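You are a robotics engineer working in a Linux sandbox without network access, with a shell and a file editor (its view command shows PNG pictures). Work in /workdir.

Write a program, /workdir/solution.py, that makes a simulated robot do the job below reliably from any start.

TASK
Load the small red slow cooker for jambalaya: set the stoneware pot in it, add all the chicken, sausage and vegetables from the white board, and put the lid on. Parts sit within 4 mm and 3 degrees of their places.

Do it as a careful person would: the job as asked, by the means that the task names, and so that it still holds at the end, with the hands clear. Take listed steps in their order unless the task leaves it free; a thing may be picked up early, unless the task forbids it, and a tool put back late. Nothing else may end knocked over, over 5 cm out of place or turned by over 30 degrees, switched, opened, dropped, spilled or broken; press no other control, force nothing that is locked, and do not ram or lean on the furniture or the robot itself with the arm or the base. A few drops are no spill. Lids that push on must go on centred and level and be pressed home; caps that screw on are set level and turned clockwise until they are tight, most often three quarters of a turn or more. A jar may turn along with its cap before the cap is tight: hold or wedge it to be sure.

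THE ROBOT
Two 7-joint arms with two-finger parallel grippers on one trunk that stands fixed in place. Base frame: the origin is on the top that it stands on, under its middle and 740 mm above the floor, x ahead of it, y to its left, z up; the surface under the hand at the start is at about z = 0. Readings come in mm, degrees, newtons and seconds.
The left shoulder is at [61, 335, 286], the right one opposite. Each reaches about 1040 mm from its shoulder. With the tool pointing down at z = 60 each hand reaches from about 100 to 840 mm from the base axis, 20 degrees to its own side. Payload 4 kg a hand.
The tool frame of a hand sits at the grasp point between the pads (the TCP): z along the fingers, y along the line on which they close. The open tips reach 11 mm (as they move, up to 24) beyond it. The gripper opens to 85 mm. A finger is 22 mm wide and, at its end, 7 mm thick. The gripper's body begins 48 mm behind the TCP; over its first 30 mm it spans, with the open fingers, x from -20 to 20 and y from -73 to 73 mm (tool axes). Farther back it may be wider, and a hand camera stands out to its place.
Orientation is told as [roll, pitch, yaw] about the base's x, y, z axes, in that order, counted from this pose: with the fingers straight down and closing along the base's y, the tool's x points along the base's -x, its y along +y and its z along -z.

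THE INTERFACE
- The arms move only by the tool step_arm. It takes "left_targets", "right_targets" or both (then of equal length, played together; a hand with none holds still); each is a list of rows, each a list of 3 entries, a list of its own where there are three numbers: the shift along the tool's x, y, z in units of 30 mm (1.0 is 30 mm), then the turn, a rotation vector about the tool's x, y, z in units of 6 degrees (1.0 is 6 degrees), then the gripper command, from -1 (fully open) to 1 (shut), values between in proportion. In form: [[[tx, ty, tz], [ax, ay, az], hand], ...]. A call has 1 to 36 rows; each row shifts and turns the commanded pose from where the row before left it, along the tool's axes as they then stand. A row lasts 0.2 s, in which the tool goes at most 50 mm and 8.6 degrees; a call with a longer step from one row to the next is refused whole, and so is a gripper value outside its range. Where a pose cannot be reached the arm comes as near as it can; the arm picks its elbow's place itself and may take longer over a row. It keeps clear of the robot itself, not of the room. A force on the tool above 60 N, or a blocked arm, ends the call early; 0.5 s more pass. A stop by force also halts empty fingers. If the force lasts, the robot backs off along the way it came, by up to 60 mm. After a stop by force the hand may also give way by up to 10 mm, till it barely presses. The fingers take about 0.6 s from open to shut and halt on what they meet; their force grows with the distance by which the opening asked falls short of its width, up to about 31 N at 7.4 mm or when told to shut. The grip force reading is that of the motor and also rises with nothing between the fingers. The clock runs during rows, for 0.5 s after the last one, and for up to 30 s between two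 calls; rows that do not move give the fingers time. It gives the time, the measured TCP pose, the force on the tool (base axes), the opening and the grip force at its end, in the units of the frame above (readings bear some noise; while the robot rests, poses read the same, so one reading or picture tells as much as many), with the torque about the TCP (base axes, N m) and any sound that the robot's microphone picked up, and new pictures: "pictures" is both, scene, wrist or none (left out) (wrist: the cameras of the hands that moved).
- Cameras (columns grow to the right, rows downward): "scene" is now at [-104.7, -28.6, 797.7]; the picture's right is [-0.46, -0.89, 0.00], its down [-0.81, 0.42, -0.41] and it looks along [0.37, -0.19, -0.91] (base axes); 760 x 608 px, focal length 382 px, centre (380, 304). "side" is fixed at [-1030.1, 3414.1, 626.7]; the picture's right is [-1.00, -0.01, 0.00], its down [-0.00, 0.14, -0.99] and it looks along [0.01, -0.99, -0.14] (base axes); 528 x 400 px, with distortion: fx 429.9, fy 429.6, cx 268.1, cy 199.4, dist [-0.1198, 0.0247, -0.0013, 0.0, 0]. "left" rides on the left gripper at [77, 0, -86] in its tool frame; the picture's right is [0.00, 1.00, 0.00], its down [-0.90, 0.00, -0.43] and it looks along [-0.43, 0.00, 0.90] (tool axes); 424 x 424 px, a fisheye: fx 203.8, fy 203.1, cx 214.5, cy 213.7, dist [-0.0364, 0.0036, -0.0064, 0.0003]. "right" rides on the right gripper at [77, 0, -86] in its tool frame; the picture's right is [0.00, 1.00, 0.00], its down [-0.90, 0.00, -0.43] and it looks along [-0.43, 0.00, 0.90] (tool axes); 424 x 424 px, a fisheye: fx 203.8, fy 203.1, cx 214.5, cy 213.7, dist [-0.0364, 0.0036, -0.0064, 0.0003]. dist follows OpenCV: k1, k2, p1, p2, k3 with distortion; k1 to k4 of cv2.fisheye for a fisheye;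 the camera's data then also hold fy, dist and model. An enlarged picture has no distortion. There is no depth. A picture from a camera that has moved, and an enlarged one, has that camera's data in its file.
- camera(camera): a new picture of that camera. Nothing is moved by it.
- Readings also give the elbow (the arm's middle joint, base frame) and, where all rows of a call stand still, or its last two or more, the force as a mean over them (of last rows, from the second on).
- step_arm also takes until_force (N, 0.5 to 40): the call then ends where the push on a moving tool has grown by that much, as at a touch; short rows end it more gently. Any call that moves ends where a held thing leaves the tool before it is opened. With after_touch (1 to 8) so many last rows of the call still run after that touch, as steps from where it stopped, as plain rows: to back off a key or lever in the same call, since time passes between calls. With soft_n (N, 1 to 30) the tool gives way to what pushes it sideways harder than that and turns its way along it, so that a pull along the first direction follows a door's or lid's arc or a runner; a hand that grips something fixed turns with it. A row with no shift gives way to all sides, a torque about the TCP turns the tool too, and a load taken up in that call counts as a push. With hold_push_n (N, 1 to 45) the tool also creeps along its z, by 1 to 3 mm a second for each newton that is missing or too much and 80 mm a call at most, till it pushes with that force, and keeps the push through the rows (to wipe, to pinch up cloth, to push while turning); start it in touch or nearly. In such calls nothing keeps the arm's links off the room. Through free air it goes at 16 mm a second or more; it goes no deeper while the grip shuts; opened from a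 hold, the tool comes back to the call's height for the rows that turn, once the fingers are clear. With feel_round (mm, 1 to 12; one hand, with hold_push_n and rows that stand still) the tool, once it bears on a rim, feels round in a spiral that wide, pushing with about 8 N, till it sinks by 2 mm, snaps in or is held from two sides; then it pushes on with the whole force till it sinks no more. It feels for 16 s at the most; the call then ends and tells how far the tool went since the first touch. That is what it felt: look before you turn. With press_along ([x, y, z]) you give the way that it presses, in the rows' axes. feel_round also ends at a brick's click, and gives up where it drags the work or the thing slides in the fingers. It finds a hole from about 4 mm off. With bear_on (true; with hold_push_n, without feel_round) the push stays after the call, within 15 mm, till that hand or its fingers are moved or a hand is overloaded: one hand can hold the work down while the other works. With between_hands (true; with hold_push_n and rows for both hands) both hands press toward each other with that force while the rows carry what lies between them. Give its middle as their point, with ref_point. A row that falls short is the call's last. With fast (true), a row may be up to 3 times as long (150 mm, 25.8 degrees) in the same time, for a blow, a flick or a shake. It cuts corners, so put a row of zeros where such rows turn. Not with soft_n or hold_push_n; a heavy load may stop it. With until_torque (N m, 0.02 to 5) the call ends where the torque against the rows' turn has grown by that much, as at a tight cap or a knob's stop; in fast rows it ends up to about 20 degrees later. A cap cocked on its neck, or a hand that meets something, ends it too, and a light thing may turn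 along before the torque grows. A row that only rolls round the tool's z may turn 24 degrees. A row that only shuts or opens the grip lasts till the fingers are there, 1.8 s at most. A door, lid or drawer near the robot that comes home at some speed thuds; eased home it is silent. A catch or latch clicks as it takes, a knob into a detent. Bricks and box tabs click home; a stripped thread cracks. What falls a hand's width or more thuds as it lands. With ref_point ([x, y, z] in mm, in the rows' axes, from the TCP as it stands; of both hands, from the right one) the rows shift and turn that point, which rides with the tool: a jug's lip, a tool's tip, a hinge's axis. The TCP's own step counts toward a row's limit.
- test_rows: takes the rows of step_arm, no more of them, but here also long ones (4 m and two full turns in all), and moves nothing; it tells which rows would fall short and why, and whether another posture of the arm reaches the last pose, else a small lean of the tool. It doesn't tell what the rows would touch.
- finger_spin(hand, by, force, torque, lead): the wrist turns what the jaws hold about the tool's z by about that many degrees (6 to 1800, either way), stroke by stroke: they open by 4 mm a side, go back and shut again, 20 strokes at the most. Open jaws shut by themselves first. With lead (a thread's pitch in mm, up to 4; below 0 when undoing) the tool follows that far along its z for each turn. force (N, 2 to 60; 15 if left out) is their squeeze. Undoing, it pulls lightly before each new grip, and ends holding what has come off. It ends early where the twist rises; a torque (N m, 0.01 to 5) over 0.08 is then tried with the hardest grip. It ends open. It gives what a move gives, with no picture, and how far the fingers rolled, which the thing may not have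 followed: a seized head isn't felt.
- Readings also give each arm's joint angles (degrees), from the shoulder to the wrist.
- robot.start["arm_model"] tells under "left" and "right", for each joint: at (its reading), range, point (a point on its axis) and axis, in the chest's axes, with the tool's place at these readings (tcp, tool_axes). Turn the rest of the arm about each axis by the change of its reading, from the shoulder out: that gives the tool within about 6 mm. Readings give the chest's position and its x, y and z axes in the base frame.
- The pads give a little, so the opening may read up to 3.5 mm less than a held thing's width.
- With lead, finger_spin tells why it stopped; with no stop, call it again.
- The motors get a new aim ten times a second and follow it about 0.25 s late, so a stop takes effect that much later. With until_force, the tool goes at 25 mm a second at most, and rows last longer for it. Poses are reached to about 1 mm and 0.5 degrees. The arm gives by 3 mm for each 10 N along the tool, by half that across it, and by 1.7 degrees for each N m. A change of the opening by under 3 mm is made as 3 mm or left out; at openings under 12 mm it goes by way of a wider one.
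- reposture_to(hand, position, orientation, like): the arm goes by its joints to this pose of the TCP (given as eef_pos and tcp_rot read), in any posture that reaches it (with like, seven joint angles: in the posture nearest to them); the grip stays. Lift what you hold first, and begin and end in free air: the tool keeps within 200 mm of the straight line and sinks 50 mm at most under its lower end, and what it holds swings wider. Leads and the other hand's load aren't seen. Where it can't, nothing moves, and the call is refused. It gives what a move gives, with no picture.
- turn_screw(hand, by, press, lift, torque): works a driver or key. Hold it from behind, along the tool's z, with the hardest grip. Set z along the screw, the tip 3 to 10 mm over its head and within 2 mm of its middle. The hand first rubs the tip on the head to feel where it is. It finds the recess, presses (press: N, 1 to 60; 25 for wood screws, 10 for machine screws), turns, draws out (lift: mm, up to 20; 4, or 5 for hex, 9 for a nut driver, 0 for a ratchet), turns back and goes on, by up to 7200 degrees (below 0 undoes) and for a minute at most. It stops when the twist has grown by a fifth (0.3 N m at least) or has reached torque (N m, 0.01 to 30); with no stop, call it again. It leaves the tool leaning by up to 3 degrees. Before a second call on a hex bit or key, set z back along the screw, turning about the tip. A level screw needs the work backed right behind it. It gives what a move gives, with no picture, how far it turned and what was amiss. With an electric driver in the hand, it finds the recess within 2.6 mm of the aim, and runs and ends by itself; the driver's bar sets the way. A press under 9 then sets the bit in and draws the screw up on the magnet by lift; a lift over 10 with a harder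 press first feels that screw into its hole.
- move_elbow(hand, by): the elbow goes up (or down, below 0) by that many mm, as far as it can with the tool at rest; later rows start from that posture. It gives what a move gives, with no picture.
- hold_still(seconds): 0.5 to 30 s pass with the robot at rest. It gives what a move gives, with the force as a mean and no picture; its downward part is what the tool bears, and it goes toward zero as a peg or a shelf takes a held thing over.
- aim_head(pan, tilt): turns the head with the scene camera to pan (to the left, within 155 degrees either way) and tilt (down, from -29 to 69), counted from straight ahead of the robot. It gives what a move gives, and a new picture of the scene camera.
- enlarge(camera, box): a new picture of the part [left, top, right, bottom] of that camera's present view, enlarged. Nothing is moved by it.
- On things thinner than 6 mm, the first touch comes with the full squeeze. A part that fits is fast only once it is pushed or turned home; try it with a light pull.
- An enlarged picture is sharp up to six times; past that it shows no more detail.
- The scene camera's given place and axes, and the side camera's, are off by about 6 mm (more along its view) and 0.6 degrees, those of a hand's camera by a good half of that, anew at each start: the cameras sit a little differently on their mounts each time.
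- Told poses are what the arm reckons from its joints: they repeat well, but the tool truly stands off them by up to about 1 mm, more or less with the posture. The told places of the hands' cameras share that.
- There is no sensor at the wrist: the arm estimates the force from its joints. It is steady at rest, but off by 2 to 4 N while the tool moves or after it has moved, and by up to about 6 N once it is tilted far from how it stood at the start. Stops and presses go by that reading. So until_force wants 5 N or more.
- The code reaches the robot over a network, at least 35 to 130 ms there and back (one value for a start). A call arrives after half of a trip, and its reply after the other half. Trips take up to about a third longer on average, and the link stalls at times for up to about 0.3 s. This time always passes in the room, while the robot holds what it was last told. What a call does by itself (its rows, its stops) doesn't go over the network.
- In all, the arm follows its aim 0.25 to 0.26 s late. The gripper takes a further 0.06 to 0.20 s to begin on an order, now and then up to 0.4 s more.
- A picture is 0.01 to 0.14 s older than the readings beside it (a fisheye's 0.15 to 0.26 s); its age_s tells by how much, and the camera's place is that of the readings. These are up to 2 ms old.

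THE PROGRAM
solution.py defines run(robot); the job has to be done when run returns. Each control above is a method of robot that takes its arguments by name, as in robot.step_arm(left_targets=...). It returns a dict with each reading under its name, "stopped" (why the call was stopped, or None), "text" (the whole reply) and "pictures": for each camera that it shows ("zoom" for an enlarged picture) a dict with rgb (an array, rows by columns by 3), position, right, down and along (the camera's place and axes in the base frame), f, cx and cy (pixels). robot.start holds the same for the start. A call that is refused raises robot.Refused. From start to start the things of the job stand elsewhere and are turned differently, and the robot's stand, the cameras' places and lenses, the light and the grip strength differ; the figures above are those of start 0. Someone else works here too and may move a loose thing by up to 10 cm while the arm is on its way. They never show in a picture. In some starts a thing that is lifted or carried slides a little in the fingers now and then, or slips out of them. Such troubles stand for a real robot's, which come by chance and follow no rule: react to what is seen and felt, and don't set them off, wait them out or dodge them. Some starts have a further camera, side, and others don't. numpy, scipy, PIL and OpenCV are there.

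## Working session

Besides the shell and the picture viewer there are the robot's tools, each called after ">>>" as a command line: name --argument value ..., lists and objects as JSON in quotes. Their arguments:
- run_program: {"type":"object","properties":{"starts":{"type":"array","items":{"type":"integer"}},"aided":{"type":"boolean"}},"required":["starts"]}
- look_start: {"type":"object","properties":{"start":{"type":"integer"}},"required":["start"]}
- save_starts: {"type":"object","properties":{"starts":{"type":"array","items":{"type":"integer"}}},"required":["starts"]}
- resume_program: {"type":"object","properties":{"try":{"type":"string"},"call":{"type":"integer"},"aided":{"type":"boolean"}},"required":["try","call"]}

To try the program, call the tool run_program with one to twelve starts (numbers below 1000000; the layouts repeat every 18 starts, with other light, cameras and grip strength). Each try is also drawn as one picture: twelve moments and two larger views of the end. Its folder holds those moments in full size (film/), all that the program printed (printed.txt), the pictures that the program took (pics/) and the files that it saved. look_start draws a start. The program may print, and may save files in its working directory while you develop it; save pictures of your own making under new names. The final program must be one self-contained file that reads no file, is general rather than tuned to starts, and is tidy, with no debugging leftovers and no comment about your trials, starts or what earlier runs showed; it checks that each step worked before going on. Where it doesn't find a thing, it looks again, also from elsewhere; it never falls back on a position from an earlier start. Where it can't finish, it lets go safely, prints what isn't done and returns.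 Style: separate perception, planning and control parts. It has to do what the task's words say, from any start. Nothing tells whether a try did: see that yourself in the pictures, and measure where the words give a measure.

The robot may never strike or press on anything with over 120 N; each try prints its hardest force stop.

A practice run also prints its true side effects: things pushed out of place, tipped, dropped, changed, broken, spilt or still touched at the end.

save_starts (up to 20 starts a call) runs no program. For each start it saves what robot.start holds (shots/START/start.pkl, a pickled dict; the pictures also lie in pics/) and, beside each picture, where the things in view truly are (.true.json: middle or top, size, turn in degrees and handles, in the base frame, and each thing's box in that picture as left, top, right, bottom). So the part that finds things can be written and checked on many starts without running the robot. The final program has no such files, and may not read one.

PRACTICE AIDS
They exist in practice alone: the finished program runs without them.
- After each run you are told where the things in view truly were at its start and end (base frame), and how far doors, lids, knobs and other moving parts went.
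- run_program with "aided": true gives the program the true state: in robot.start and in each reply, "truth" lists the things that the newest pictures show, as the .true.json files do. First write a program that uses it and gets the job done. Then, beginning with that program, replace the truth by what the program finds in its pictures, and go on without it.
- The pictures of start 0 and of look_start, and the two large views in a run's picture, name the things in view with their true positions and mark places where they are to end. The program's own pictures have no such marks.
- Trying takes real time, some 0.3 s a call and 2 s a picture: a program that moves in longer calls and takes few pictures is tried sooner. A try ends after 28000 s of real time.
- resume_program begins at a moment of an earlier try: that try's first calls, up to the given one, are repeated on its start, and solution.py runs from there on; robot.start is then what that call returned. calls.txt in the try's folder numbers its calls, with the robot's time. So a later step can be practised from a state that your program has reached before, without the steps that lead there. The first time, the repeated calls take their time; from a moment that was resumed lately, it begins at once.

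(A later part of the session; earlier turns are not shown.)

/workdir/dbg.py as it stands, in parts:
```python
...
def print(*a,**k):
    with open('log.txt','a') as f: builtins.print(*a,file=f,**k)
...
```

```bash
cd /workdir && for d in runs/040*; do echo == $d; sed -n '/^OFF/,$p' $d/log.txt | grep -v "pot circle\|  yaw" | cut -c1-150; done
```

```text
== runs/040_start1
OFF [-10.  -17.3   0. ]
  stands (0.69, array([-0.7,  0.3,  3. ]), 97.2)
  feel 0.0 None [-0.6  0.2  2.6]
FAILED put_on the lid has slipped from the fingers
SURVEY t 201.1 (745.0, -595.0) leaf [array([550., 135., 550., 555.]), array([ 540., -550.,  540., -130.])] ('cooker', array([ 348.2, -138.3,   -0. ]))
    11 celery(274,109) celery(319,302) chicken(264,30) chicken(361,99) onion(138,88) pepper(148,159) sausage(178,-171) sausage(162,7) sausage(106,230)
  pot [ 350.1 -139.1   36. ] 91.0 TRUE black stoneware pot err [0.1 0.9] z [36.0, 132.0] yaw -89.0 tilt 0 yawerr -0.0
  lid [ 338.7 -159.9  124. ] None TRUE small glass lid err [-2.3 -3.9] z [116.0, 194.0] yaw -99.0 tilt 6
lid on [-11.4 -20.8   0.5] 1.0 93.3
  stands (0.53, array([2.2, 2.1, 5. ]), 90.7)
  feel 0.0 None [-1.2  0.8  1.2]
  in hand (array([-4.1, -5.4, 31. ]), 0.3388888888888889, 90.29011439606472)
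  feel 10.8 stopped in row 12 (right hand): the force on the tool changed by as mu [ 0.2  1.  -1.8]
  feel 9.3 stopped in row 3 (right hand): the force on the tool changed by as muc [-0.5  0.5 -2.6]
  lid [ 351.7 -136.5  124. ] None TRUE small glass lid err [-0.3  1.5] z [124.0, 175.0] yaw -99.0 tilt 0
lid on [1.9 2.4 0.5] 1.0 91.2
The cooker is loaded.
end 236.3 []
== runs/040_start4
OFF [-9.2  7.7  0. ]
  stands (0.71, array([-1.1,  0.3,  3. ]), 97.2)
  feel 0.0 None [-1.  -1.  -0.4]
FAILED put_on the lid has slipped from the fingers
SURVEY t 235.1 (740.0, -745.0) leaf [array([545., -20., 545., 400.]), array([ 545., -705.,  545., -285.])] ('cooker', array([ 347.8, -289.4,    0. ]))
    11 celery(319,143) celery(171,-257) chicken(504,77) chicken(74,91) onion(373,-29) pepper(178,-67) sausage(413,114) sausage(292,-52) sausage(291,-2
  pot [ 347.2 -288.7   36. ] 90.2 TRUE black stoneware pot err [-0.8  0.3] z [36.0, 132.0] yaw 90.0 tilt 0 yawerr 0.2
  lid [ 338.1 -280.9  124. ] None TRUE small glass lid err [-2.9  2.1] z [121.0, 188.0] yaw -99.0 tilt 4
lid on [-8.9  7.6  0.5] 1.0 92.9
  stands (0.64, array([0.9, 0.9, 5. ]), 92.8)
  feel 0.0 None [-1.7  0.7  0.1]
  in hand (array([-2.5,  1.4, 31. ]), 0.4388888888888889, 92.70113321308699)
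  feel 5.2 stopped in row 14 (right hand): the force on the tool changed by as mu [-0.3  0.6 -2.6]
  lid [ 349.2 -291.3  124. ] None TRUE small glass lid err [ 0.2 -0.3] z [124.0, 175.0] yaw -99.0 tilt 0
lid on [ 1.9 -2.   0.5] 1.0 91.0
The cooker is loaded.
end 269.8 []
== runs/040_start6
OFF [5.4 4.5 0. ]
  stands (0.72, array([ 0.3, -0.9,  3. ]), 97.3)
  feel 0.0 None [-1.8 -1.2  2.4]
FAILED put_on the lid has slipped from the fingers
SURVEY t 217.3 (690.0, -695.0) leaf [array([495.,  25., 495., 445.]), array([ 480., -659.,  510., -241.])] ('cooker', array([ 298.6, -240.3,    0. ]))
    11 celery(227,-56) celery(98,190) chicken(165,106) chicken(419,164) onion(99,17) pepper(446,97) sausage(8,113) sausage(239,2) sausage(93,-147) tom
  pot [ 299.2 -240.9   36. ] 89.1 TRUE black stoneware pot err [0.2 0.1] z [36.0, 132.0] yaw 89.0 tilt 0 yawerr 0.1
  lid [ 305.8 -235.6  124. ] None TRUE small glass lid err [1.8 1.4] z [122.0, 186.0] yaw -88.0 tilt 3
lid on [6.7 5.6 0.5] 0.97 92.9
  stands (0.68, array([ 0.5, -2.3,  5. ]), 92.9)
  feel 0.0 None [-1.8  0.   2.7]
  in hand (array([ 3. , -1.6, 31. ]), 0.4388888888888889, 93.68662960840933)
  feel 3.0 stopped in row 14 (right hand): the force on the tool changed by as mu [-0.5 -1.  -0.9]
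  lid [ 296.9 -241.1  124. ] None TRUE small glass lid err [-0.1 -0.1] z [124.0, 175.0] yaw -88.0 tilt 0
lid on [-2.6  0.4  0.5] 0.96 91.1
The cooker is loaded.
end 255.5 []
== runs/040_start7
OFF [ 28.2 -10.3   0. ]
  stands (0.6, array([ 0.4, -0.7,  3. ]), 97.2)
  feel 0.0 None [-2.7  1.1  2.4]
FAILED put_on the lid's knob is not gripped
SURVEY t 217.9 (750.0, -645.0) leaf [array([550.,  80., 550., 500.]), array([ 498., -604.,  542., -186.])] ('cooker', array([ 348.4, -190.2,    0. ]))
    11 celery(298,203) celery(389,245) chicken(251,260) chicken(382,85) onion(246,134) pepper(157,34) sausage(190,37) sausage(86,28) sausage(121,208) 
  pot [ 348.4 -189.7   36. ] 90.3 TRUE black stoneware pot err [ 0.4 -0.7] z [36.0, 132.0] yaw 90.0 tilt 0 yawerr 0.3
  lid [631.5 -47.6   0. ] None TRUE small glass lid err [ 1.5 -0.6] z [0.0, 51.0] yaw -92.0 tilt 0
  stands (0.73, array([-0.6,  0.4,  3. ]), 97.4)
  feel 0.0 None [-0.9  1.5  2.9]
  in hand (array([ 2.8,  0.2, 31. ]), 0.5611111111111111, 88.3950399101968)
  feel 11.0 stopped in row 11 (right hand): the force on the tool changed by as mu [-0.5 -0.2 -0.6]
  feel 11.0 stopped in row 3 (right hand): the force on the tool changed by as muc [-2.4  0.3 -0.5]
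  feel 8.9 stopped in row 32 (right hand): the force on the tool changed by as mu [-2.7 -0.2  0.9]
FAILED put_on the lid doesn't sink into the pot
SURVEY t 318.9 (750.0, -645.0) leaf [array([550.,  80., 550., 500.]), array([ 503., -599.,  547., -181.])] ('cooker', array([ 348.4, -190.2,    0. ]))
    11 celery(296,205) celery(387,246) chicken(249,262) chicken(377,86) onion(245,135) pepper(157,32) sausage(83,28) sausage(187,36) sausage(119,211) 
  pot [ 348.5 -189.8   36. ] 90.4 TRUE black stoneware pot err [ 0.5 -0.8] z [36.0, 132.0] yaw 90.0 tilt 0 yawerr 0.4
  lid [631.7 -47.9   0. ] None TRUE small glass lid err [ 1.7 -0.9] z [0.0, 51.0] yaw -94.0 tilt 0
  stands (0.72, array([-1.1,  0.3,  3. ]), 97.5)
  feel 0.0 None [-0.3  0.6  3.9]
  in hand (array([-1.4,  1.2, 31. ]), 0.49444444444444446, 90.59174103696519)
  feel 5.1 stopped in row 13 (right hand): the force on the tool changed by as mu [ 0.2  0.4 -0.1]
  lid [ 348.4 -190.1  124. ] None TRUE small glass lid err [ 0.4 -0.1] z [124.0, 175.0] yaw -94.0 tilt 0
lid on [ 0.1 -0.3  0.5] 1.0 90.7
The cooker is loaded.
end 363.0 []
```

```bash
cd /workdir && python - <<'E'
import re,glob,numpy as np
np.set_printoptions(precision=1,suppress=True)
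num=lambda s:[float(x) for x in re.findall(r'-?\d+\.?\d*',s)]
for d in sorted(glob.glob('runs/02[045]_*')+glob.glob('runs/03[6-9]_*')):
    L=open(d+'/log.txt').read().split('\n')
    for i,l in enumerate(L):
        if l.startswith('  in hand') and 'None' not in l:
            a=num(l);f=[num(x[:12])[0] for x in L[i+1:i+5] if x.startswith('  feel')]
            on=[num(x)[:2] for x in L[i+1:i+7] if x.startswith('lid on')]
            err=[num(x.split('err')[1])[:2] for x in L[i-4:i] if x.startswith('  lid') and 'err' in x]
            print(f'{d[5:]:13s} hand {np.array(a[:2])} share {a[3]:.2f} r {a[4]:.1f} feel {f} on {on} lid err {err}')
E
```

```text
020_start0    hand [-1.6  0. ] share 0.50 r 92.0 feel [4.5] on [[0.1, 0.4]] lid err [[0.2, 2.8]]
020_start2    hand [-2.   0.9] share 0.54 r 90.8 feel [5.2] on [[0.3, -0.6]] lid err [[-1.8, 1.0]]
020_start6    hand [-0.4  1.4] share 0.53 r 91.8 feel [4.4] on [[0.8, -1.0]] lid err [[0.8, -1.0]]
020_start7    hand [-0.1  2.1] share 0.55 r 91.3 feel [4.8] on [[-0.0, -0.7]] lid err [[1.2, -0.3]]
020_start8    hand [ 0.9 -0.7] share 0.53 r 91.1 feel [5.2] on [[-0.4, 0.6]] lid err [[-1.4, 0.0]]
024_start10   hand [-1.2 -0.1] share 0.54 r 91.1 feel [5.4] on [[0.6, -0.4]] lid err [[0.7, -0.3]]
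024_start4    hand [-1.8  1.8] share 0.54 r 91.1 feel [5.4] on [[-0.9, -1.0]] lid err [[0.4, -0.2]]
024_start8    hand [-1.6 -0.3] share 0.53 r 91.1 feel [5.6] on [[0.8, 0.3]] lid err [[-1.6, -0.8]]
024_start9    hand [-1.9  0.8] share 0.54 r 90.9 feel [5.9] on [[1.8, 0.3]] lid err [[-0.1, -1.2]]
025_start1    hand [-1.4  1.1] share 0.53 r 91.5 feel [4.6] on [[1.1, 0.1]] lid err [[0.2, 2.5]]
025_start11   hand [-1.7 -0.5] share 0.53 r 92.3 feel [3.9] on [[1.0, -0.1]] lid err [[1.6, 1.3]]
025_start12   hand [ 1.4 -0.3] share 0.53 r 90.9 feel [5.6] on [[-1.7, -0.2]] lid err [[-0.4, 0.9]]
025_start13   hand [-0.8 -0.6] share 0.55 r 91.1 feel [5.1] on [[0.9, 0.7]] lid err [[0.3, -0.6]]
025_start14   hand [-1.3 -1.9] share 0.54 r 90.3 feel [7.8] on [[0.5, 1.8]] lid err [[-1.5, -1.3]]
025_start15   hand [-2.2 -0.7] share 0.53 r 91.9 feel [3.6] on [[2.2, 0.8]] lid err [[0.1, 1.2]]
025_start3    hand [-2.2 -2. ] share 0.54 r 91.6 feel [4.8] on [[1.1, 1.8]] lid err [[1.4, -1.7]]
036_start11   hand [0.4 1.4] share 0.53 r 91.6 feel [4.6] on [[-0.2, -0.5]] lid err [[1.8, 0.8]]
036_start13   hand [-0.3 -0.4] share 0.55 r 91.2 feel [4.8] on [[0.6, -0.3]] lid err [[0.4, -0.2]]
036_start14   hand [-0.2 -0.6] share 0.54 r 90.1 feel [7.6] on [[0.2, 0.8]] lid err [[-2.1, -0.5]]
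036_start56   hand [-0.3  0.9] share 0.53 r 90.3 feel [5.3] on [[-0.0, -0.5]] lid err [[0.2, 0.9]]
037_start54   hand [0.1 0.3] share 0.52 r 91.1 feel [5.3] on [] lid err []
037_start55   hand [-0.8  0.3] share 0.53 r 91.3 feel [5.4] on [[0.3, -1.1]] lid err [[0.0, -0.0]]
037_start57   hand [-4.2 -1.6] share 0.53 r 86.9 feel [11.9, 11.9, 10.0] on [] lid err [[0.3, 0.6]]
037_start57   hand [-0.1 -1.1] share 0.51 r 92.0 feel [3.6] on [[-0.7, 0.3]] lid err [[0.7, 1.1]]
037_start58   hand [-2.  -0.2] share 0.53 r 90.9 feel [4.7] on [[0.1, 0.9]] lid err [[1.7, -1.0]]
037_start59   hand [-0.2  0.2] share 0.54 r 92.1 feel [5.5] on [[0.7, 0.3]] lid err [[0.0, -0.3]]
037_start74   hand [-1.1 -0.5] share 0.53 r 90.6 feel [5.8] on [[-0.0, -0.1]] lid err [[2.1, 0.5]]
038_start54   hand [ 0.2 -0. ] share 0.52 r 90.6 feel [4.6] on [[-0.5, -0.6]] lid err [[0.5, 0.3]]
038_start60   hand [0.1 0.4] share 0.52 r 91.5 feel [4.9] on [[0.0, -0.4]] lid err [[1.8, 0.2]]
038_start61   hand [-1.8  0.9] share 0.53 r 91.5 feel [5.0] on [[1.1, -0.1]] lid err [[0.2, -0.3]]
038_start62   hand [-0.4 -0.4] share 0.52 r 91.0 feel [4.4] on [[-0.4, -0.2]] lid err [[0.2, 0.5]]
038_start63   hand [-0.8  0.6] share 0.54 r 91.7 feel [4.7] on [[1.4, -0.2]] lid err [[-0.6, -0.8]]
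038_start64   hand [0.9 2. ] share 0.52 r 91.4 feel [4.8] on [[-0.0, -1.6]] lid err [[0.3, -0.8]]
039_start106  hand [-0.2  0.1] share 0.53 r 91.8 feel [4.2] on [[0.9, 1.4]] lid err [[-0.0, 0.7]]
039_start107  hand [-0.9 -1. ] share 0.54 r 91.3 feel [5.1] on [[1.1, 0.1]] lid err [[0.0, -0.3]]
039_start124  hand [ 0.1 -0.8] share 0.52 r 91.6 feel [5.1] on [[0.8, -0.3]] lid err [[0.7, -0.9]]
039_start66   hand [-0.3 -1.7] share 0.53 r 90.2 feel [7.4] on [[0.3, 0.8]] lid err [[-0.6, 0.2]]
039_start69   hand [-0.8  1.1] share 0.53 r 91.3 feel [4.6] on [[0.0, -0.9]] lid err [[0.5, -0.6]]
039_start79   hand [1.1 0.9] share 0.53 r 91.4 feel [5.1] on [[-0.6, 0.6]] lid err [[0.2, 1.1]]
```

```bash
cd /workdir && ls && wc -l src/*.py && cat mk.sh && cat src/0_head.py src/1_perception.py
```

```text
col.py
core.py
dbg.py
ed.py
exp.py
exp0.py
kin.py
lay.py
lg.sh
lp.py
mk.sh
mont.py
off.py
pic.py
pics
pl.py
pl2.py
runs
shots
solution.py
src
start0
summ.py
t1.py
t10.py
t11.py
t12.py
t13.py
t14.py
t2.py
t3.py
t4.py
t5.py
t6.py
t7.py
t8.py
t9.py
tools.py
v
xlib.py
   94 src/0_head.py
  536 src/1_perception.py
  470 src/2_plan.py
  185 src/3_control.py
  507 src/4_task.py
 1792 total
#!/bin/sh
# mk.sh dev [extra]: with debug lines; mk.sh: the clean program
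cd /workdir
if [ "$1" = dev ]; then shift; cat src/[0-4]_*.py dbg.py "$@" > solution.py; else cat src/[0-4]_*.py | grep -v '#D$' > solution.py; fi
python -c "import solution"
"""Loads the small slow cooker: pot in, food in (in the recipe's order), lid on.

Lengths are millimetres and angles degrees, in the robot's base frame.
The file has four parts: perception, planning, control, and the job itself.
"""
import contextlib
import itertools
from dataclasses import dataclass, field

import cv2
import numpy as np
from scipy import ndimage, optimize
from scipy.spatial.transform import Rotation

# What the leaflet puts into the pot, in its order.
RECIPE = {"chicken": 2, "sausage": 3, "onion": 1, "pepper": 1, "celery": 2, "tomato": 2}

# Shapes of the things.
COOKER_R, COOKER_WELL_R, COOKER_TOP = 114.0, 96.0, 118.0
POT_R, POT_INNER_R, POT_BODY_R = 108.0, 84.5, 90.5
POT_TOP, POT_LEDGE, POT_FLANGE, POT_FLOOR = 96.0, 88.0, 82.0, 6.0
POT_LUG_R, POT_TAPER = 127.0, 0.095
POT_SEAT = COOKER_TOP - POT_FLANGE
LID_R, LID_DOME, LID_TOP, KNOB_R = 96.0, 28.0, 51.0, 14.0
BOARD_TOP, FOOD_MIDDLE, FOOD_R = 8.0, 15.0, 16.0
LEAFLET_WIDTH, LEAFLET_TOP, LEAFLET_DEPTH = 420.0, 265.0, 140.0

# The robot.
SIDES = ("left", "right")
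TOOL_DOWN = np.diag([-1.0, 1.0, -1.0])
CAMERA_AT = np.array([77.0, 0.0, -86.0])
FULL_OPENING = 85.0
SAFE_HEIGHT = 195.0
ALL_YAWS = range(0, 360, 30)
UP = np.array([0.0, 0.0, 1.0])


class Failure(Exception):
    """A step could not be done."""


def unit(vector):
    vector = np.asarray(vector, float)
    return vector / np.linalg.norm(vector, axis=-1, keepdims=True)


def heading(angle):
    """Level unit vector(s) at an angle from the x axis."""
    a = np.radians(angle)
    return np.stack([np.cos(a), np.sin(a), np.zeros_like(a)], -1)


def bearing(vector):
    return np.degrees(np.arctan2(vector[1], vector[0]))


def wrap(angle, period=360.0):
    return (angle + period / 2) % period - period / 2


def turn(axis, angle):
    return Rotation.from_rotvec(unit(axis) * angle, degrees=True).as_matrix()


def at_height(place, z):
    return np.array([place[0], place[1], z], float)


def level_distance(a, b):
    return float(np.hypot(a[0] - b[0], a[1] - b[1]))


@dataclass
class Pose:
    p: np.ndarray
    R: np.ndarray

    def shifted(self, by):
        return Pose(self.p + by, self.R)

    def turned(self, about, rotation):
        return Pose(about + rotation @ (self.p - about), rotation @ self.R)

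    def gap(self, other):
        """Distance and angle to another pose."""
        angle = Rotation.from_matrix(other.R @ self.R.T).magnitude()
        return np.linalg.norm(other.p - self.p), np.degrees(angle)

    def toward(self, other, share):
        spin = Rotation.from_matrix(other.R @ self.R.T).as_rotvec()
        return Pose(self.p + share * (other.p - self.p),
                    Rotation.from_rotvec(share * spin).as_matrix() @ self.R)




# ---------------------------------------------------------------------------
# Perception
# ---------------------------------------------------------------------------

# Colours are told as (light, pink, cool): log ratios, counted from the table's wood.
COLOUR_AXES = np.array([[1 / 3, 1 / 3, 1 / 3], [0.86, -1.37, 0.51], [-0.51, -0.35, 0.86]], np.float32)
LIGHT, PINK, COOL = range(3)
NEUTRAL = 0.33  # how cool grey, white and black things are


class Camera:
    """What is learnt about a hand camera: how it sits on its mount, and its colour cast."""

    def __init__(self):
        self.mount, self.wood = np.zeros(6), None

    def balance(self, colours):
        """The colour of the wood among these pixels: the peak that has a neutral peak beside it."""
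        colours = colours[colours[:, LIGHT] > 3]
        if self.wood is None:
            edges = np.arange(-1, 1, 0.01)
            counts = ndimage.gaussian_filter(np.histogram2d(*colours[:, 1:].T, bins=(edges, edges))[0], (2, 4))
            paired = counts * np.roll(counts, -round(NEUTRAL / 0.01), 1)
            self.wood = np.r_[4.2, edges[list(np.unravel_index(paired.argmax(), paired.shape))]]
        wood = self.wood
        for _ in range(3):
            near = np.linalg.norm(colours[:, 1:] - wood[1:], axis=1) < 0.1
            if near.mean() > 0.05:
                wood = np.median(colours[near], 0)
        return wood


class View:
    """A picture of a hand camera, and where it was taken from."""

    # Beyond this angle the lens shows nothing; from this slope on, the gripper may be in the way.
    FIELD, GRIPPER_SLOPE = 1.03, 0.12

    def __init__(self, picture, camera):
        self.camera = camera
        self.told = Pose(np.array(picture["position"], float), Rotation.from_matrix(
            np.stack([picture["right"], picture["down"], picture["along"]], 1)).as_matrix())
        self.focal = np.array([picture["f"], picture["fy"]])
        self.middle, self.dist = np.array([picture["cx"], picture["cy"]]), np.array(picture["dist"])
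        rgb = cv2.GaussianBlur(np.asarray(picture["rgb"], np.float32), (0, 0), 0.7)
        colours = np.log(rgb + 3) @ COLOUR_AXES.T
        self.colours = (colours - camera.balance(colours[::3, ::3].reshape(-1, 3))).astype(np.float32)

    def pose(self, mount=None):
        mount = self.camera.mount if mount is None else mount
        twist = Rotation.from_rotvec(mount[3:], degrees=True).as_matrix()
        return Pose(self.told.p + self.told.R @ mount[:3], self.told.R @ twist)

    @property
    def eye(self):
        return self.pose().p

    def sights(self, points):
        """Directions to the points, in the camera's axes."""
        pose = self.pose()
        return unit((points - pose.p) @ pose.R)

    def sample(self, points, whole=False):
        """Colours seen toward an array (rows, columns, 3) of points; NaN where there is no clear view."""
        sight = self.sights(points)
        angle = np.arccos(np.clip(sight[..., 2:], -1, 1))
        bent = angle * (1 + sum(k * angle ** (2 * i + 2) for i, k in enumerate(self.dist)))
        pixels = (self.middle + self.focal * bent * sight[..., :2] / np.maximum(np.sin(angle), 1e-9)).astype(np.float32)
        colours = cv2.remap(self.colours, pixels[..., 0], pixels[..., 1], cv2.INTER_LINEAR)
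        colours[(angle[..., 0] > self.FIELD) | (not whole) & (sight[..., 1] > self.GRIPPER_SLOPE)] = np.nan
        return colours

    def on_level(self, sights, z, mount=None):
        """Where the sights meet a level plane."""
        pose = self.pose(mount)
        rays = sights @ pose.R.T
        return pose.p + rays * ((z - pose.p[2]) / rays[..., 2:])


class Grid:
    """Square cells on a level plane; rows run along x and columns along y."""

    def __init__(self, low, high, step):
        self.step = step
        self.xs, self.ys = (np.arange(a, b + step / 2, step) for a, b in zip(low, high))
        self.shape = len(self.xs), len(self.ys)

    @classmethod
    def around(cls, centre, reach, step):
        return cls(np.array(centre[:2]) - reach, np.array(centre[:2]) + reach, step)

    def points(self, z):
        return np.stack([*np.meshgrid(self.xs, self.ys, indexing="ij"), np.full(self.shape, float(z))], -1)

    def place(self, row, column, z):
        return np.array([self.xs[0] + row * self.step, self.ys[0] + column * self.step, z])

    def ring(self, inner, outer):
        """Kernel of the cells between two radii."""
        n = int(outer / self.step)
        r = np.hypot(*np.mgrid[-n:n + 1, -n:n + 1]) * self.step
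        return ((r >= inner) & (r <= outer)).astype(np.float32)


TABLE = Grid((-100, -1250), (950, 900), 5.0)


def is_wood(colours):
    return (np.abs(colours[..., PINK]) < 0.1) & (np.abs(colours[..., COOL]) < 0.14) & (colours[..., LIGHT] > -0.9)


def is_white(colours):
    return (np.abs(colours[..., PINK]) < 0.12) & (np.abs(colours[..., COOL] - NEUTRAL) < 0.17) & (colours[..., LIGHT] > -0.8)


def is_black(colours):
    return (colours[..., LIGHT] < -1.3) | (colours[..., LIGHT] < -0.45) & (np.abs(colours[..., COOL] - NEUTRAL) < 0.2)


def is_glass(colours):
    return (np.abs(colours[..., PINK]) < 0.1) & (np.abs(colours[..., COOL] - 0.16) < 0.12) & (colours[..., LIGHT] > -0.9)


def is_blue(colours):
    return (colours[..., COOL] > 0.48) & (colours[..., PINK] < 0) & (colours[..., LIGHT] > -1)


def warmth(colours):
    """Zero on all neutral things, light or dark, so that blurred edges of wood keep their place."""
    return np.exp(colours[..., LIGHT]) * (NEUTRAL - colours[..., COOL])


def brightness(colours):
    return np.exp(colours[..., LIGHT])


def backdrop(colours):
    """Higher on wood and on white things than on black ones, even where those shine."""
    return warmth(colours) / NEUTRAL + 0.6 * brightness(colours)


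def mean_over(values, seen, kernel):
    """Mean of the values over the seen cells under a kernel, and the share of it that is seen."""
    def total(a):
        return cv2.filter2D(a.astype(np.float32), -1, kernel / kernel.sum(), borderType=cv2.BORDER_CONSTANT)
    share = total(seen)
    return total(np.where(seen, values, 0)) / np.maximum(share, 1e-3), share


def peaks(score, least, apart):
    """Rows and columns of the local maxima, best first."""
    rows, columns = np.nonzero((score > least) & (score == ndimage.maximum_filter(score, apart)))
    order = np.argsort(-score[rows, columns])
    return list(zip(rows[order], columns[order]))


@dataclass
class Rim:
    """The edge of a round thing: its inside passes the test, and the signal rises outside it."""
    radius: float
    z: float
    test: callable
    signal: callable


@dataclass
class Tabs:
    """A pair of black handles, by where their sides show best."""
    radii: tuple
    z: float
    width: float


COOKER_RIM, COOKER_HANDLES = Rim(114.0, 116.5, is_white, warmth), Tabs((119.0, 129.0), 75.0, 58.0)
POT_RIM, POT_LUGS = Rim(107.4, 92.5, is_black, backdrop), Tabs((113.0, 123.0), 96.0, 50.0)
LID_RIM, LID_BAND = Rim(97.0, 3.0, is_glass, warmth), Rim(91.2, 5.0, is_black, brightness)


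@dataclass
class Vessel:
    """A round thing: the middle of its foot, and the direction of its handles."""
    centre: np.ndarray
    yaw: float = None


@dataclass
class Circle:
    """A level circle as traced in one view."""
    view: View
    centre: np.ndarray
    radius: float
    sights: np.ndarray
    share: float


def fit_circle(points, centre, radius, stiffness):
    """Robust circle through level points; its radius is drawn toward the given one."""
    guess = np.r_[centre[:2], radius]
    for scale in (6, 4, 3, 2, 1.5, 1.5, 1.5):
        offsets = points[:, :2] - guess[:2]
        misfit = np.linalg.norm(offsets, axis=1) - guess[2]
        weights = 1 / (1 + (misfit / scale) ** 2) ** 2
        J = np.c_[unit(offsets), np.ones(len(points))]
        guess = guess + np.linalg.solve(J.T @ (J * weights[:, None]) + np.diag([0.01, 0.01, stiffness]),
                                        J.T @ (weights * misfit) + [0, 0, stiffness * (radius - guess[2])])
    return at_height(guess, centre[2]), guess[2], np.abs(misfit)


def trace_circle(view, rim, foot, reach=16.0):
    """Follows the rim of a thing that stands near this place; None if too little of it shows."""
    spokes, centre, size = heading(np.arange(0, 360, 2.0)), foot + rim.z * UP, rim.radius
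    pixel = np.linalg.norm(centre - view.eye) / view.focal[0]
    for span in (reach, max(5.0, 3 * pixel), max(4.0, 2.5 * pixel)):
        radii = size + np.arange(-span - 6, span + 6.1, 0.25)
        profiles = rim.signal(view.sample(centre + spokes[:, None] * radii[:, None]))
        rises = ndimage.gaussian_filter(profiles, (0.5, 2.5 * pixel), order=(0, 1), mode=("wrap", "nearest"))[:, 24:-24]
        seen = np.isfinite(rises).all(1)
        if seen.sum() < 30:
            return None
        rises = rises[seen]
        strong = rises.max(1) > 0.35 * np.percentile(rises.max(1), 70)
        points = (centre + spokes[seen] * radii[24:-24][rises.argmax(1), None])[strong]
        if len(points) < 20:
            return None
        centre, size, misfit = fit_circle(points, centre, rim.radius, stiffness=3.0)
    good = misfit < max(1.0, 0.7 * pixel)
    return Circle(view, centre, size, view.sights(points[good]), good.mean() * len(points) / len(spokes))


def find_circle(view, rim, base=0.0, near=None, within=140.0):
    """The rim of a thing that stands at this height, or None."""
    grid = TABLE if near is None else Grid.around(near, within + rim.radius + 30, 4.0)
    colours = view.sample(grid.points(base + rim.z))
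    seen = np.isfinite(colours[..., 0])
    inside, share = mean_over(rim.test(colours), seen, grid.ring(0.6 * rim.radius, rim.radius - 2))
    outside, _ = mean_over(is_wood(colours), seen, grid.ring(rim.radius + 3, rim.radius + 16))
    score = inside * (inside + outside) * np.clip(share / 0.6, 0, 1)
    circles = [trace_circle(view, rim, grid.place(*peak, base)) for peak in peaks(score, 0.6, 15)[:4]]
    circles = [c for c in circles if c and c.share > 0.25 and abs(c.radius - rim.radius) < 0.045 * rim.radius]
    return max(circles, key=lambda c: c.share, default=None)


def agreed_vessel(circles, rim):
    """The thing whose rim most of these circles show, or None."""
    circles = [c for c in circles if c]
    groups = [[b for b in circles if np.linalg.norm(a.centre - b.centre) < 20] for a in circles]
    best = max(groups, key=lambda group: sum(c.share ** 2 for c in group), default=[])
    if sum(c.share for c in best) < 0.45:
        return None
    weights = [c.share ** 2 / np.sum((c.view.eye - c.centre) ** 2) for c in best]
    return Vessel(np.average([c.centre for c in best], 0, weights) - rim.z * UP)


def stands_there(view, rim, vessel):
    """Whether a view, even a slanting or partly blocked one, shows the rim where it is thought to be."""
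    circle = trace_circle(view, rim, vessel.centre)
    print('  stands',circle and (round(circle.share,2),circle.centre-vessel.centre,round(circle.radius,1)))  #D
    return bool(circle) and circle.share > 0.15 and level_distance(circle.centre, vessel.centre) < 7


def find_walls(views):
    """How far the table is seen to reach, ahead and to the right. Stray patches of its colour are outvoted."""
    votes = np.sum([ndimage.binary_opening(is_wood(view.sample(TABLE.points(0), whole=True)), iterations=2)
                    for view in views], 0)
    votes[TABLE.xs < 60] = 0
    rows, columns = votes.sum(1), votes.sum(0)
    return TABLE.xs[rows >= 0.05 * rows.max()].max(), TABLE.ys[columns >= 0.05 * columns.max()].min()


def calibrate(camera, circles, rim, foot):
    """Finds how the camera sits on its mount from its views of one rim.

    Gives the place of the rim's foot as it then comes out, or None if the views don't agree.
    """
    z, radius = foot[2] + rim.z, rim.radius

    def misfits(x):
        return [np.linalg.norm(c.view.on_level(c.sights, z, x[:6])[:, :2] - x[6:], axis=1) - radius for c in circles]

    def residuals(x):
        return np.concatenate([m * np.sqrt(2 / len(m)) / 0.6 for m in misfits(x)]
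                              + [x[:3] / [2.5, 2.5, 5.0], x[3:6] / 0.35])

    x = optimize.least_squares(residuals, np.r_[np.zeros(6), foot[:2]]).x
    print('  calib',len(circles),np.round(x,2).tolist(),[round(float(np.sqrt(np.mean(m ** 2))),2) for m in misfits(x)])  #D
    if max(np.sqrt(np.mean(m ** 2)) for m in misfits(x)) > 1.5:
        return None
    camera.mount = x[:6]
    return at_height(x[6:], foot[2])


def centre_camera(camera, first, second):
    """Shifts the camera on its mount so that two sightings of one piece, taken from opposite sides, agree."""
    axes, apart = (first.view.told.R - second.view.told.R)[:2], (second.centre - first.centre)[:2]
    camera.mount[:3] += np.linalg.lstsq(axes, apart, rcond=None)[0]
    print('  centred',camera.mount)  #D


def rough_yaw(views, foot, rim, tabs):
    """Direction of a pair of tabs, which look black from wherever the rim leaves them in sight."""
    angles, radius = np.arange(0, 360, 2.0), tabs.radii[1] - 3
    points = foot + tabs.z * UP + radius * heading(angles)
    black, seen = np.zeros(len(angles)), np.zeros(len(angles))
    for view in views:
        colours = view.sample(points[None])[0]
        passing = points + (view.eye - points) * (rim.z - tabs.z) / (view.eye[2] - points[0, 2])
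        clear = np.isfinite(colours[:, 0]) & (np.linalg.norm((passing - foot)[:, :2], axis=1) > rim.radius + 3)
        weight = clear / np.sum((view.eye - points) ** 2, 1) ** 2
        black += weight * ((colours[:, LIGHT] < -1) | (colours[:, LIGHT] < 0.1) & (colours[:, COOL] > 0.17))
        seen += weight
    share = np.where(seen > 0, black / np.maximum(seen, 1e-30), 0.4)
    steps = round(np.degrees(tabs.width / radius) / 2)
    score = ndimage.uniform_filter1d(share, steps, mode="wrap")
    score -= 0.3 * (np.roll(score, steps) + np.roll(score, -steps))
    return angles[(score + np.roll(score, len(angles) // 2)).argmax()]


def trace_tab(view, foot, yaw, tabs):
    """Direction of a tab from the middle of its vessel, by its two sides; None if they don't show."""
    offsets = np.arange(-tabs.width / 2 - 24, tabs.width / 2 + 24, 0.25)
    points = (foot + tabs.z * UP + np.linspace(*tabs.radii, 12)[:, None, None] * heading(yaw)
              + offsets[:, None] * heading(yaw + 90))
    rises = ndimage.gaussian_filter1d(backdrop(view.sample(points)).mean(0), 5, order=1, mode="nearest")
    if not np.isfinite(rises).all():
        return None
    first, second = np.meshgrid(np.arange(len(offsets)), np.arange(len(offsets)), indexing="ij")
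    fits = np.abs(offsets[second] - offsets[first] - tabs.width) < 5
    strength = np.where(fits, np.sqrt(np.maximum(-rises[first], 0) * np.maximum(rises[second], 0)), 0)
    if strength.max() < 0.006:
        return None
    sides = offsets[list(np.unravel_index(strength.argmax(), strength.shape))]
    return yaw + np.degrees(np.arctan2(sides.mean(), np.mean(tabs.radii)))


def find_yaw(views, foot, rim, tabs):
    """Direction of a pair of tabs, each traced from the nearest view; None if they don't show or disagree."""
    rough, found = rough_yaw(views, foot, rim, tabs), []
    for yaw in (rough, rough + 180):
        view = min(views, key=lambda v: level_distance(v.eye, foot + tabs.radii[0] * heading(yaw)))
        traced = trace_tab(view, foot, yaw, tabs)
        found += [] if traced is None else [traced - yaw]
    print('  yaw',rough,np.array(found))  #D
    return rough + np.mean(found) if found and np.ptp(found) < 3 else None


def find_pot(view, near):
    """The pot, from a view above it; None if it isn't at the height of the given place."""
    circle = find_circle(view, POT_RIM, near[2], near)
    print('  pot circle',circle and (round(circle.share,2),circle.centre,round(circle.radius,1)))  #D
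    if circle is None or circle.share < 0.35:
        return None
    foot = at_height(circle.centre, near[2])
    return Vessel(foot, find_yaw([view], foot, POT_RIM, POT_LUGS))


def find_leaflets(views, back_wall):
    """Front edges (right end, left end) of the leaflets that stand before the back wall."""
    maps = np.array([view.sample(TABLE.points(0)) for view in views])
    seen = np.isfinite(maps[..., 0]).sum(0)
    wood = is_wood(maps).any(0)
    evidence = is_white(maps).sum(0) / np.maximum(seen, 1) * ~wood
    x, y = np.mgrid[-20:21, -56:57] * TABLE.step
    scores, yaws = [], np.arange(-20, 21, 2.0)
    for yaw in yaws:
        behind, aside = (x * d[0] + y * d[1] for d in (heading(yaw), heading(yaw + 90)))
        face, front = (0 < behind) & (behind < 20), (-20 < behind) & (behind < 0)
        span, beyond = np.abs(aside) < LEAFLET_WIDTH / 2, np.abs(np.abs(aside) - LEAFLET_WIDTH / 2 - 15) < 15
        white, share = mean_over(evidence, seen > 0, face * span * 1.0)
        scores.append((white * mean_over(wood, seen > 0, front * span * 1.0)[0]
                       - 0.1 * mean_over(evidence, seen > 0, face * beyond * 1.0)[0]) * (share > 0.5))
    scores = np.array(scores) * (np.abs(TABLE.xs - back_wall + 230) < 120)[:, None]
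    edges = []
    for row, column in peaks(scores.max(0), 0.3, 81):
        half = LEAFLET_WIDTH / 2 * heading(yaws[scores[:, row, column].argmax()] + 90)
        edges.append((TABLE.place(row, column, 0) - half, TABLE.place(row, column, 0) + half))
    return edges


def find_lid(view, near=None):
    """The rim of the glass lid, if that lies on the table with its black knob in the middle; or None."""
    circle = find_circle(view, LID_RIM, near=near)
    if circle is None:
        return None
    knob = view.sample(Grid.around(circle.centre, 5, 2.5).points(LID_TOP - 3))
    return circle if is_black(knob).mean() > 0.6 else None


@dataclass(eq=False)
class Piece:
    """A piece of food as seen in one view, with its outline as offsets from its middle."""
    kind: str
    centre: np.ndarray
    outline: np.ndarray
    view: View

    @property
    def slant(self):
        """How far from straight down it was seen, in degrees."""
        return np.degrees(np.arctan2(level_distance(self.view.eye, self.centre), self.view.eye[2] - self.centre[2]))


# Kinds of food by their pink and cool; a sausage shows its cut face or its skin.
FOOD_TINTS = {(0.22, 0.10): "chicken", (0.37, -0.06): "sausage", (0.46, -0.37): "sausage", (-0.03, 0.20): "onion",
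              (-0.82, 0.03): "pepper", (-0.55, -0.27): "celery", (0.70, -0.35): "tomato"}


def kind_of(tint):
    return FOOD_TINTS[min(FOOD_TINTS, key=lambda known: np.linalg.norm(tint - known))]


def red_in_fingers(view, tool):
    """Whether something red shows between the finger tips of the hand at this pose."""
    y, z = np.meshgrid(np.linspace(-7, 7, 8), np.linspace(12, 28, 9))
    colours = view.sample(tool.p + y[..., None] * tool.R[:, 1] + z[..., None] * tool.R[:, 2], whole=True)
    print('   red',np.mean(colours[..., PINK] > 0.35))  #D
    return np.mean(colours[..., PINK] > 0.35) > 0.3


def food_masks(colours, step):
    """Cells of red, of green and of pale food. Pale food lies between the wood and the board around it."""
    light, pink, cool = np.moveaxis(colours, -1, 0)
    seen, plain = np.isfinite(light), np.abs(pink + 0.015) < 0.075
    window = np.ones((2 * int(45 / step) + 1,) * 2, np.float32)
    level, share = mean_over(cool, seen & plain & (np.abs(cool) < 0.12), window)
    wood = np.where(share > 0.04, level, 0)
    level, share = mean_over(cool - wood, seen & plain & (np.abs(cool - wood - NEUTRAL) < 0.09) & (light > -0.5), window)
    board = np.where(share > 0.15, level, NEUTRAL + 0.03)
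    pale = plain & (cool - wood > 0.105) & (cool - wood < board - 0.05) & (light > -0.6)
    return (pink > 0.115) & (light > -1.7), (pink < -0.25) & (cool < 0.3) & (light > -1.7), pale


def find_pieces(view, grid, cooker):
    """The pieces of food on the table and the board; what lies on the blue tray is not meant."""
    points = grid.points(FOOD_MIDDLE)
    smooth = cv2.GaussianBlur(view.sample(points), (0, 0), 1.2 / grid.step)
    beyond = view.on_level(view.sights(points), 0)
    outside = np.linalg.norm((np.array([points, beyond]) - cooker.centre)[..., :2], axis=3).min(0) > COOKER_R + 1
    masks, seen = [mask & outside for mask in food_masks(smooth, grid.step)], np.isfinite(smooth[..., 0])
    blue = is_blue(smooth)
    tray = ndimage.binary_fill_holes(blue) | (mean_over(blue, seen & ~masks[0], grid.ring(28, 40))[0] > 0.55)
    cut_off = ndimage.binary_dilation(~seen, border_value=True, iterations=2)
    pieces = []
    for mask, pale in zip(masks, (False, False, True)):
        mask = cv2.morphologyEx(mask.astype(np.uint8), cv2.MORPH_OPEN, grid.ring(0, 5.5).astype(np.uint8))
        depth = cv2.distanceTransform(mask, cv2.DIST_L2, 5) * grid.step
        labels = ndimage.label(mask)[0]
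        for label, box in enumerate(ndimage.find_objects(labels), 1):
            cells = np.argwhere(labels[box] == label) + [box[0].start, box[1].start]
            if not 260 < len(cells) * grid.step ** 2 < (1300 if pale else 3200) or cut_off[tuple(cells.T)].any():
                continue
            for part in split_blob(cells, depth[tuple(cells.T)], grid.step):
                middle = part.mean(0)
                centre, offsets = grid.place(*middle, FOOD_MIDDLE), (part - middle) * grid.step
                radii = np.linalg.norm(offsets, axis=1)
                if radii.max() > 32 or tray[tuple(middle.round().astype(int))]:
                    continue
                tint = np.median(smooth[tuple(part[radii < 10].T)], 0)[1:]
                if pale and not stands_out(view, centre, tint):
                    continue
                pieces.append(Piece(kind_of(tint), centre, cv2.convexHull(offsets.astype(np.float32))[:, 0], view))
    return pieces


def stands_out(view, centre, tint):
    """Whether a pale patch is a thing of its own: greener than what is around it, and unlike most of that."""
    around = view.sample(centre + np.linspace(22, 27, 4)[:, None, None] * heading(np.arange(0, 360, 6.0)))
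    around = around[np.isfinite(around[..., 0])]
    return tint[0] - np.median(around[:, PINK]) < -0.016 and np.mean(np.abs(around[:, COOL] - tint[1]) > 0.06) > 0.75


def split_blob(cells, depths, step):
    """Shares a blob's cells among the pieces that touch in it."""
    seeds, free = [], depths > 7
    while free.any():
        seeds.append(cells[free][depths[free].argmax()])
        free &= np.linalg.norm(cells - seeds[-1], axis=1) * step > 23
    if not seeds:
        return []
    nearest = np.linalg.norm(cells[:, None] - np.array(seeds), axis=2).argmin(1)
    return [cells[nearest == i] for i in range(len(seeds))]


def read_ground(view, points):
    """Shares of these points that are raised (board or tray), and that other food takes up."""
    colours = view.sample(points)
    return 1 - is_wood(colours).mean(), np.mean((colours[..., PINK] > 0.13) | (colours[..., PINK] < -0.3))


def find_contents(view, pot):
    """Places on the pot's floor that food takes up."""
    points = Grid.around(pot.centre, POT_INNER_R, 4.0).points(pot.centre[2] + POT_FLOOR + FOOD_MIDDLE)
    colours = view.sample(points)
    taken = (np.linalg.norm((points - pot.centre)[..., :2], axis=2) < POT_INNER_R - 8) & (colours[..., LIGHT] > -1.5)
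    taken &= (np.abs(colours[..., PINK]) > 0.16) | (colours[..., LIGHT] > -0.3)
    return points[ndimage.binary_opening(taken, np.ones((3, 3)))]


@dataclass
class Scene:
    """What is known of the room and of the things in it."""
    walls: tuple
    leaflets: list = field(default_factory=list)
    cooker: Vessel = None
    pot: Vessel = None
    lid: Vessel = None
    food: list = field(default_factory=list)

    @property
    def pot_is_in(self):
        return bool(self.pot) and self.pot.centre[2] > POT_SEAT / 2

    def place_pot(self, pot):
        """Lists the pot. If it is in the cooker and far from where that was, they have moved together."""
        self.pot = pot
        if self.pot_is_in and not (self.cooker and level_distance(pot.centre, self.cooker.centre) < 12):
            self.cooker = Vessel(at_height(pot.centre, 0))

    def find_vessels(self, views):
        """Lists the cooker, the pot and the lid from overviews; of what hasn't moved, the closer measure is kept."""
        def newer(known, found):
            return known if not found or known and np.linalg.norm(known.centre - found.centre) < 12 else found

        pots = [find_circle(view, POT_RIM, z) for view in views for z in (0, POT_SEAT)]
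        self.place_pot(newer(self.pot, agreed_vessel(pots, POT_RIM)))
        if not self.pot_is_in:
            self.cooker = newer(self.cooker, agreed_vessel([find_circle(v, COOKER_RIM) for v in views], COOKER_RIM))
        self.lid = newer(self.lid, agreed_vessel([find_lid(view) for view in views], LID_RIM))

    def note(self, pieces):
        """Lists pieces of food in place of their earlier sightings."""
        for piece in pieces:
            self.food = [p for p in self.food if level_distance(p.centre, piece.centre) > 20] + [piece]
```

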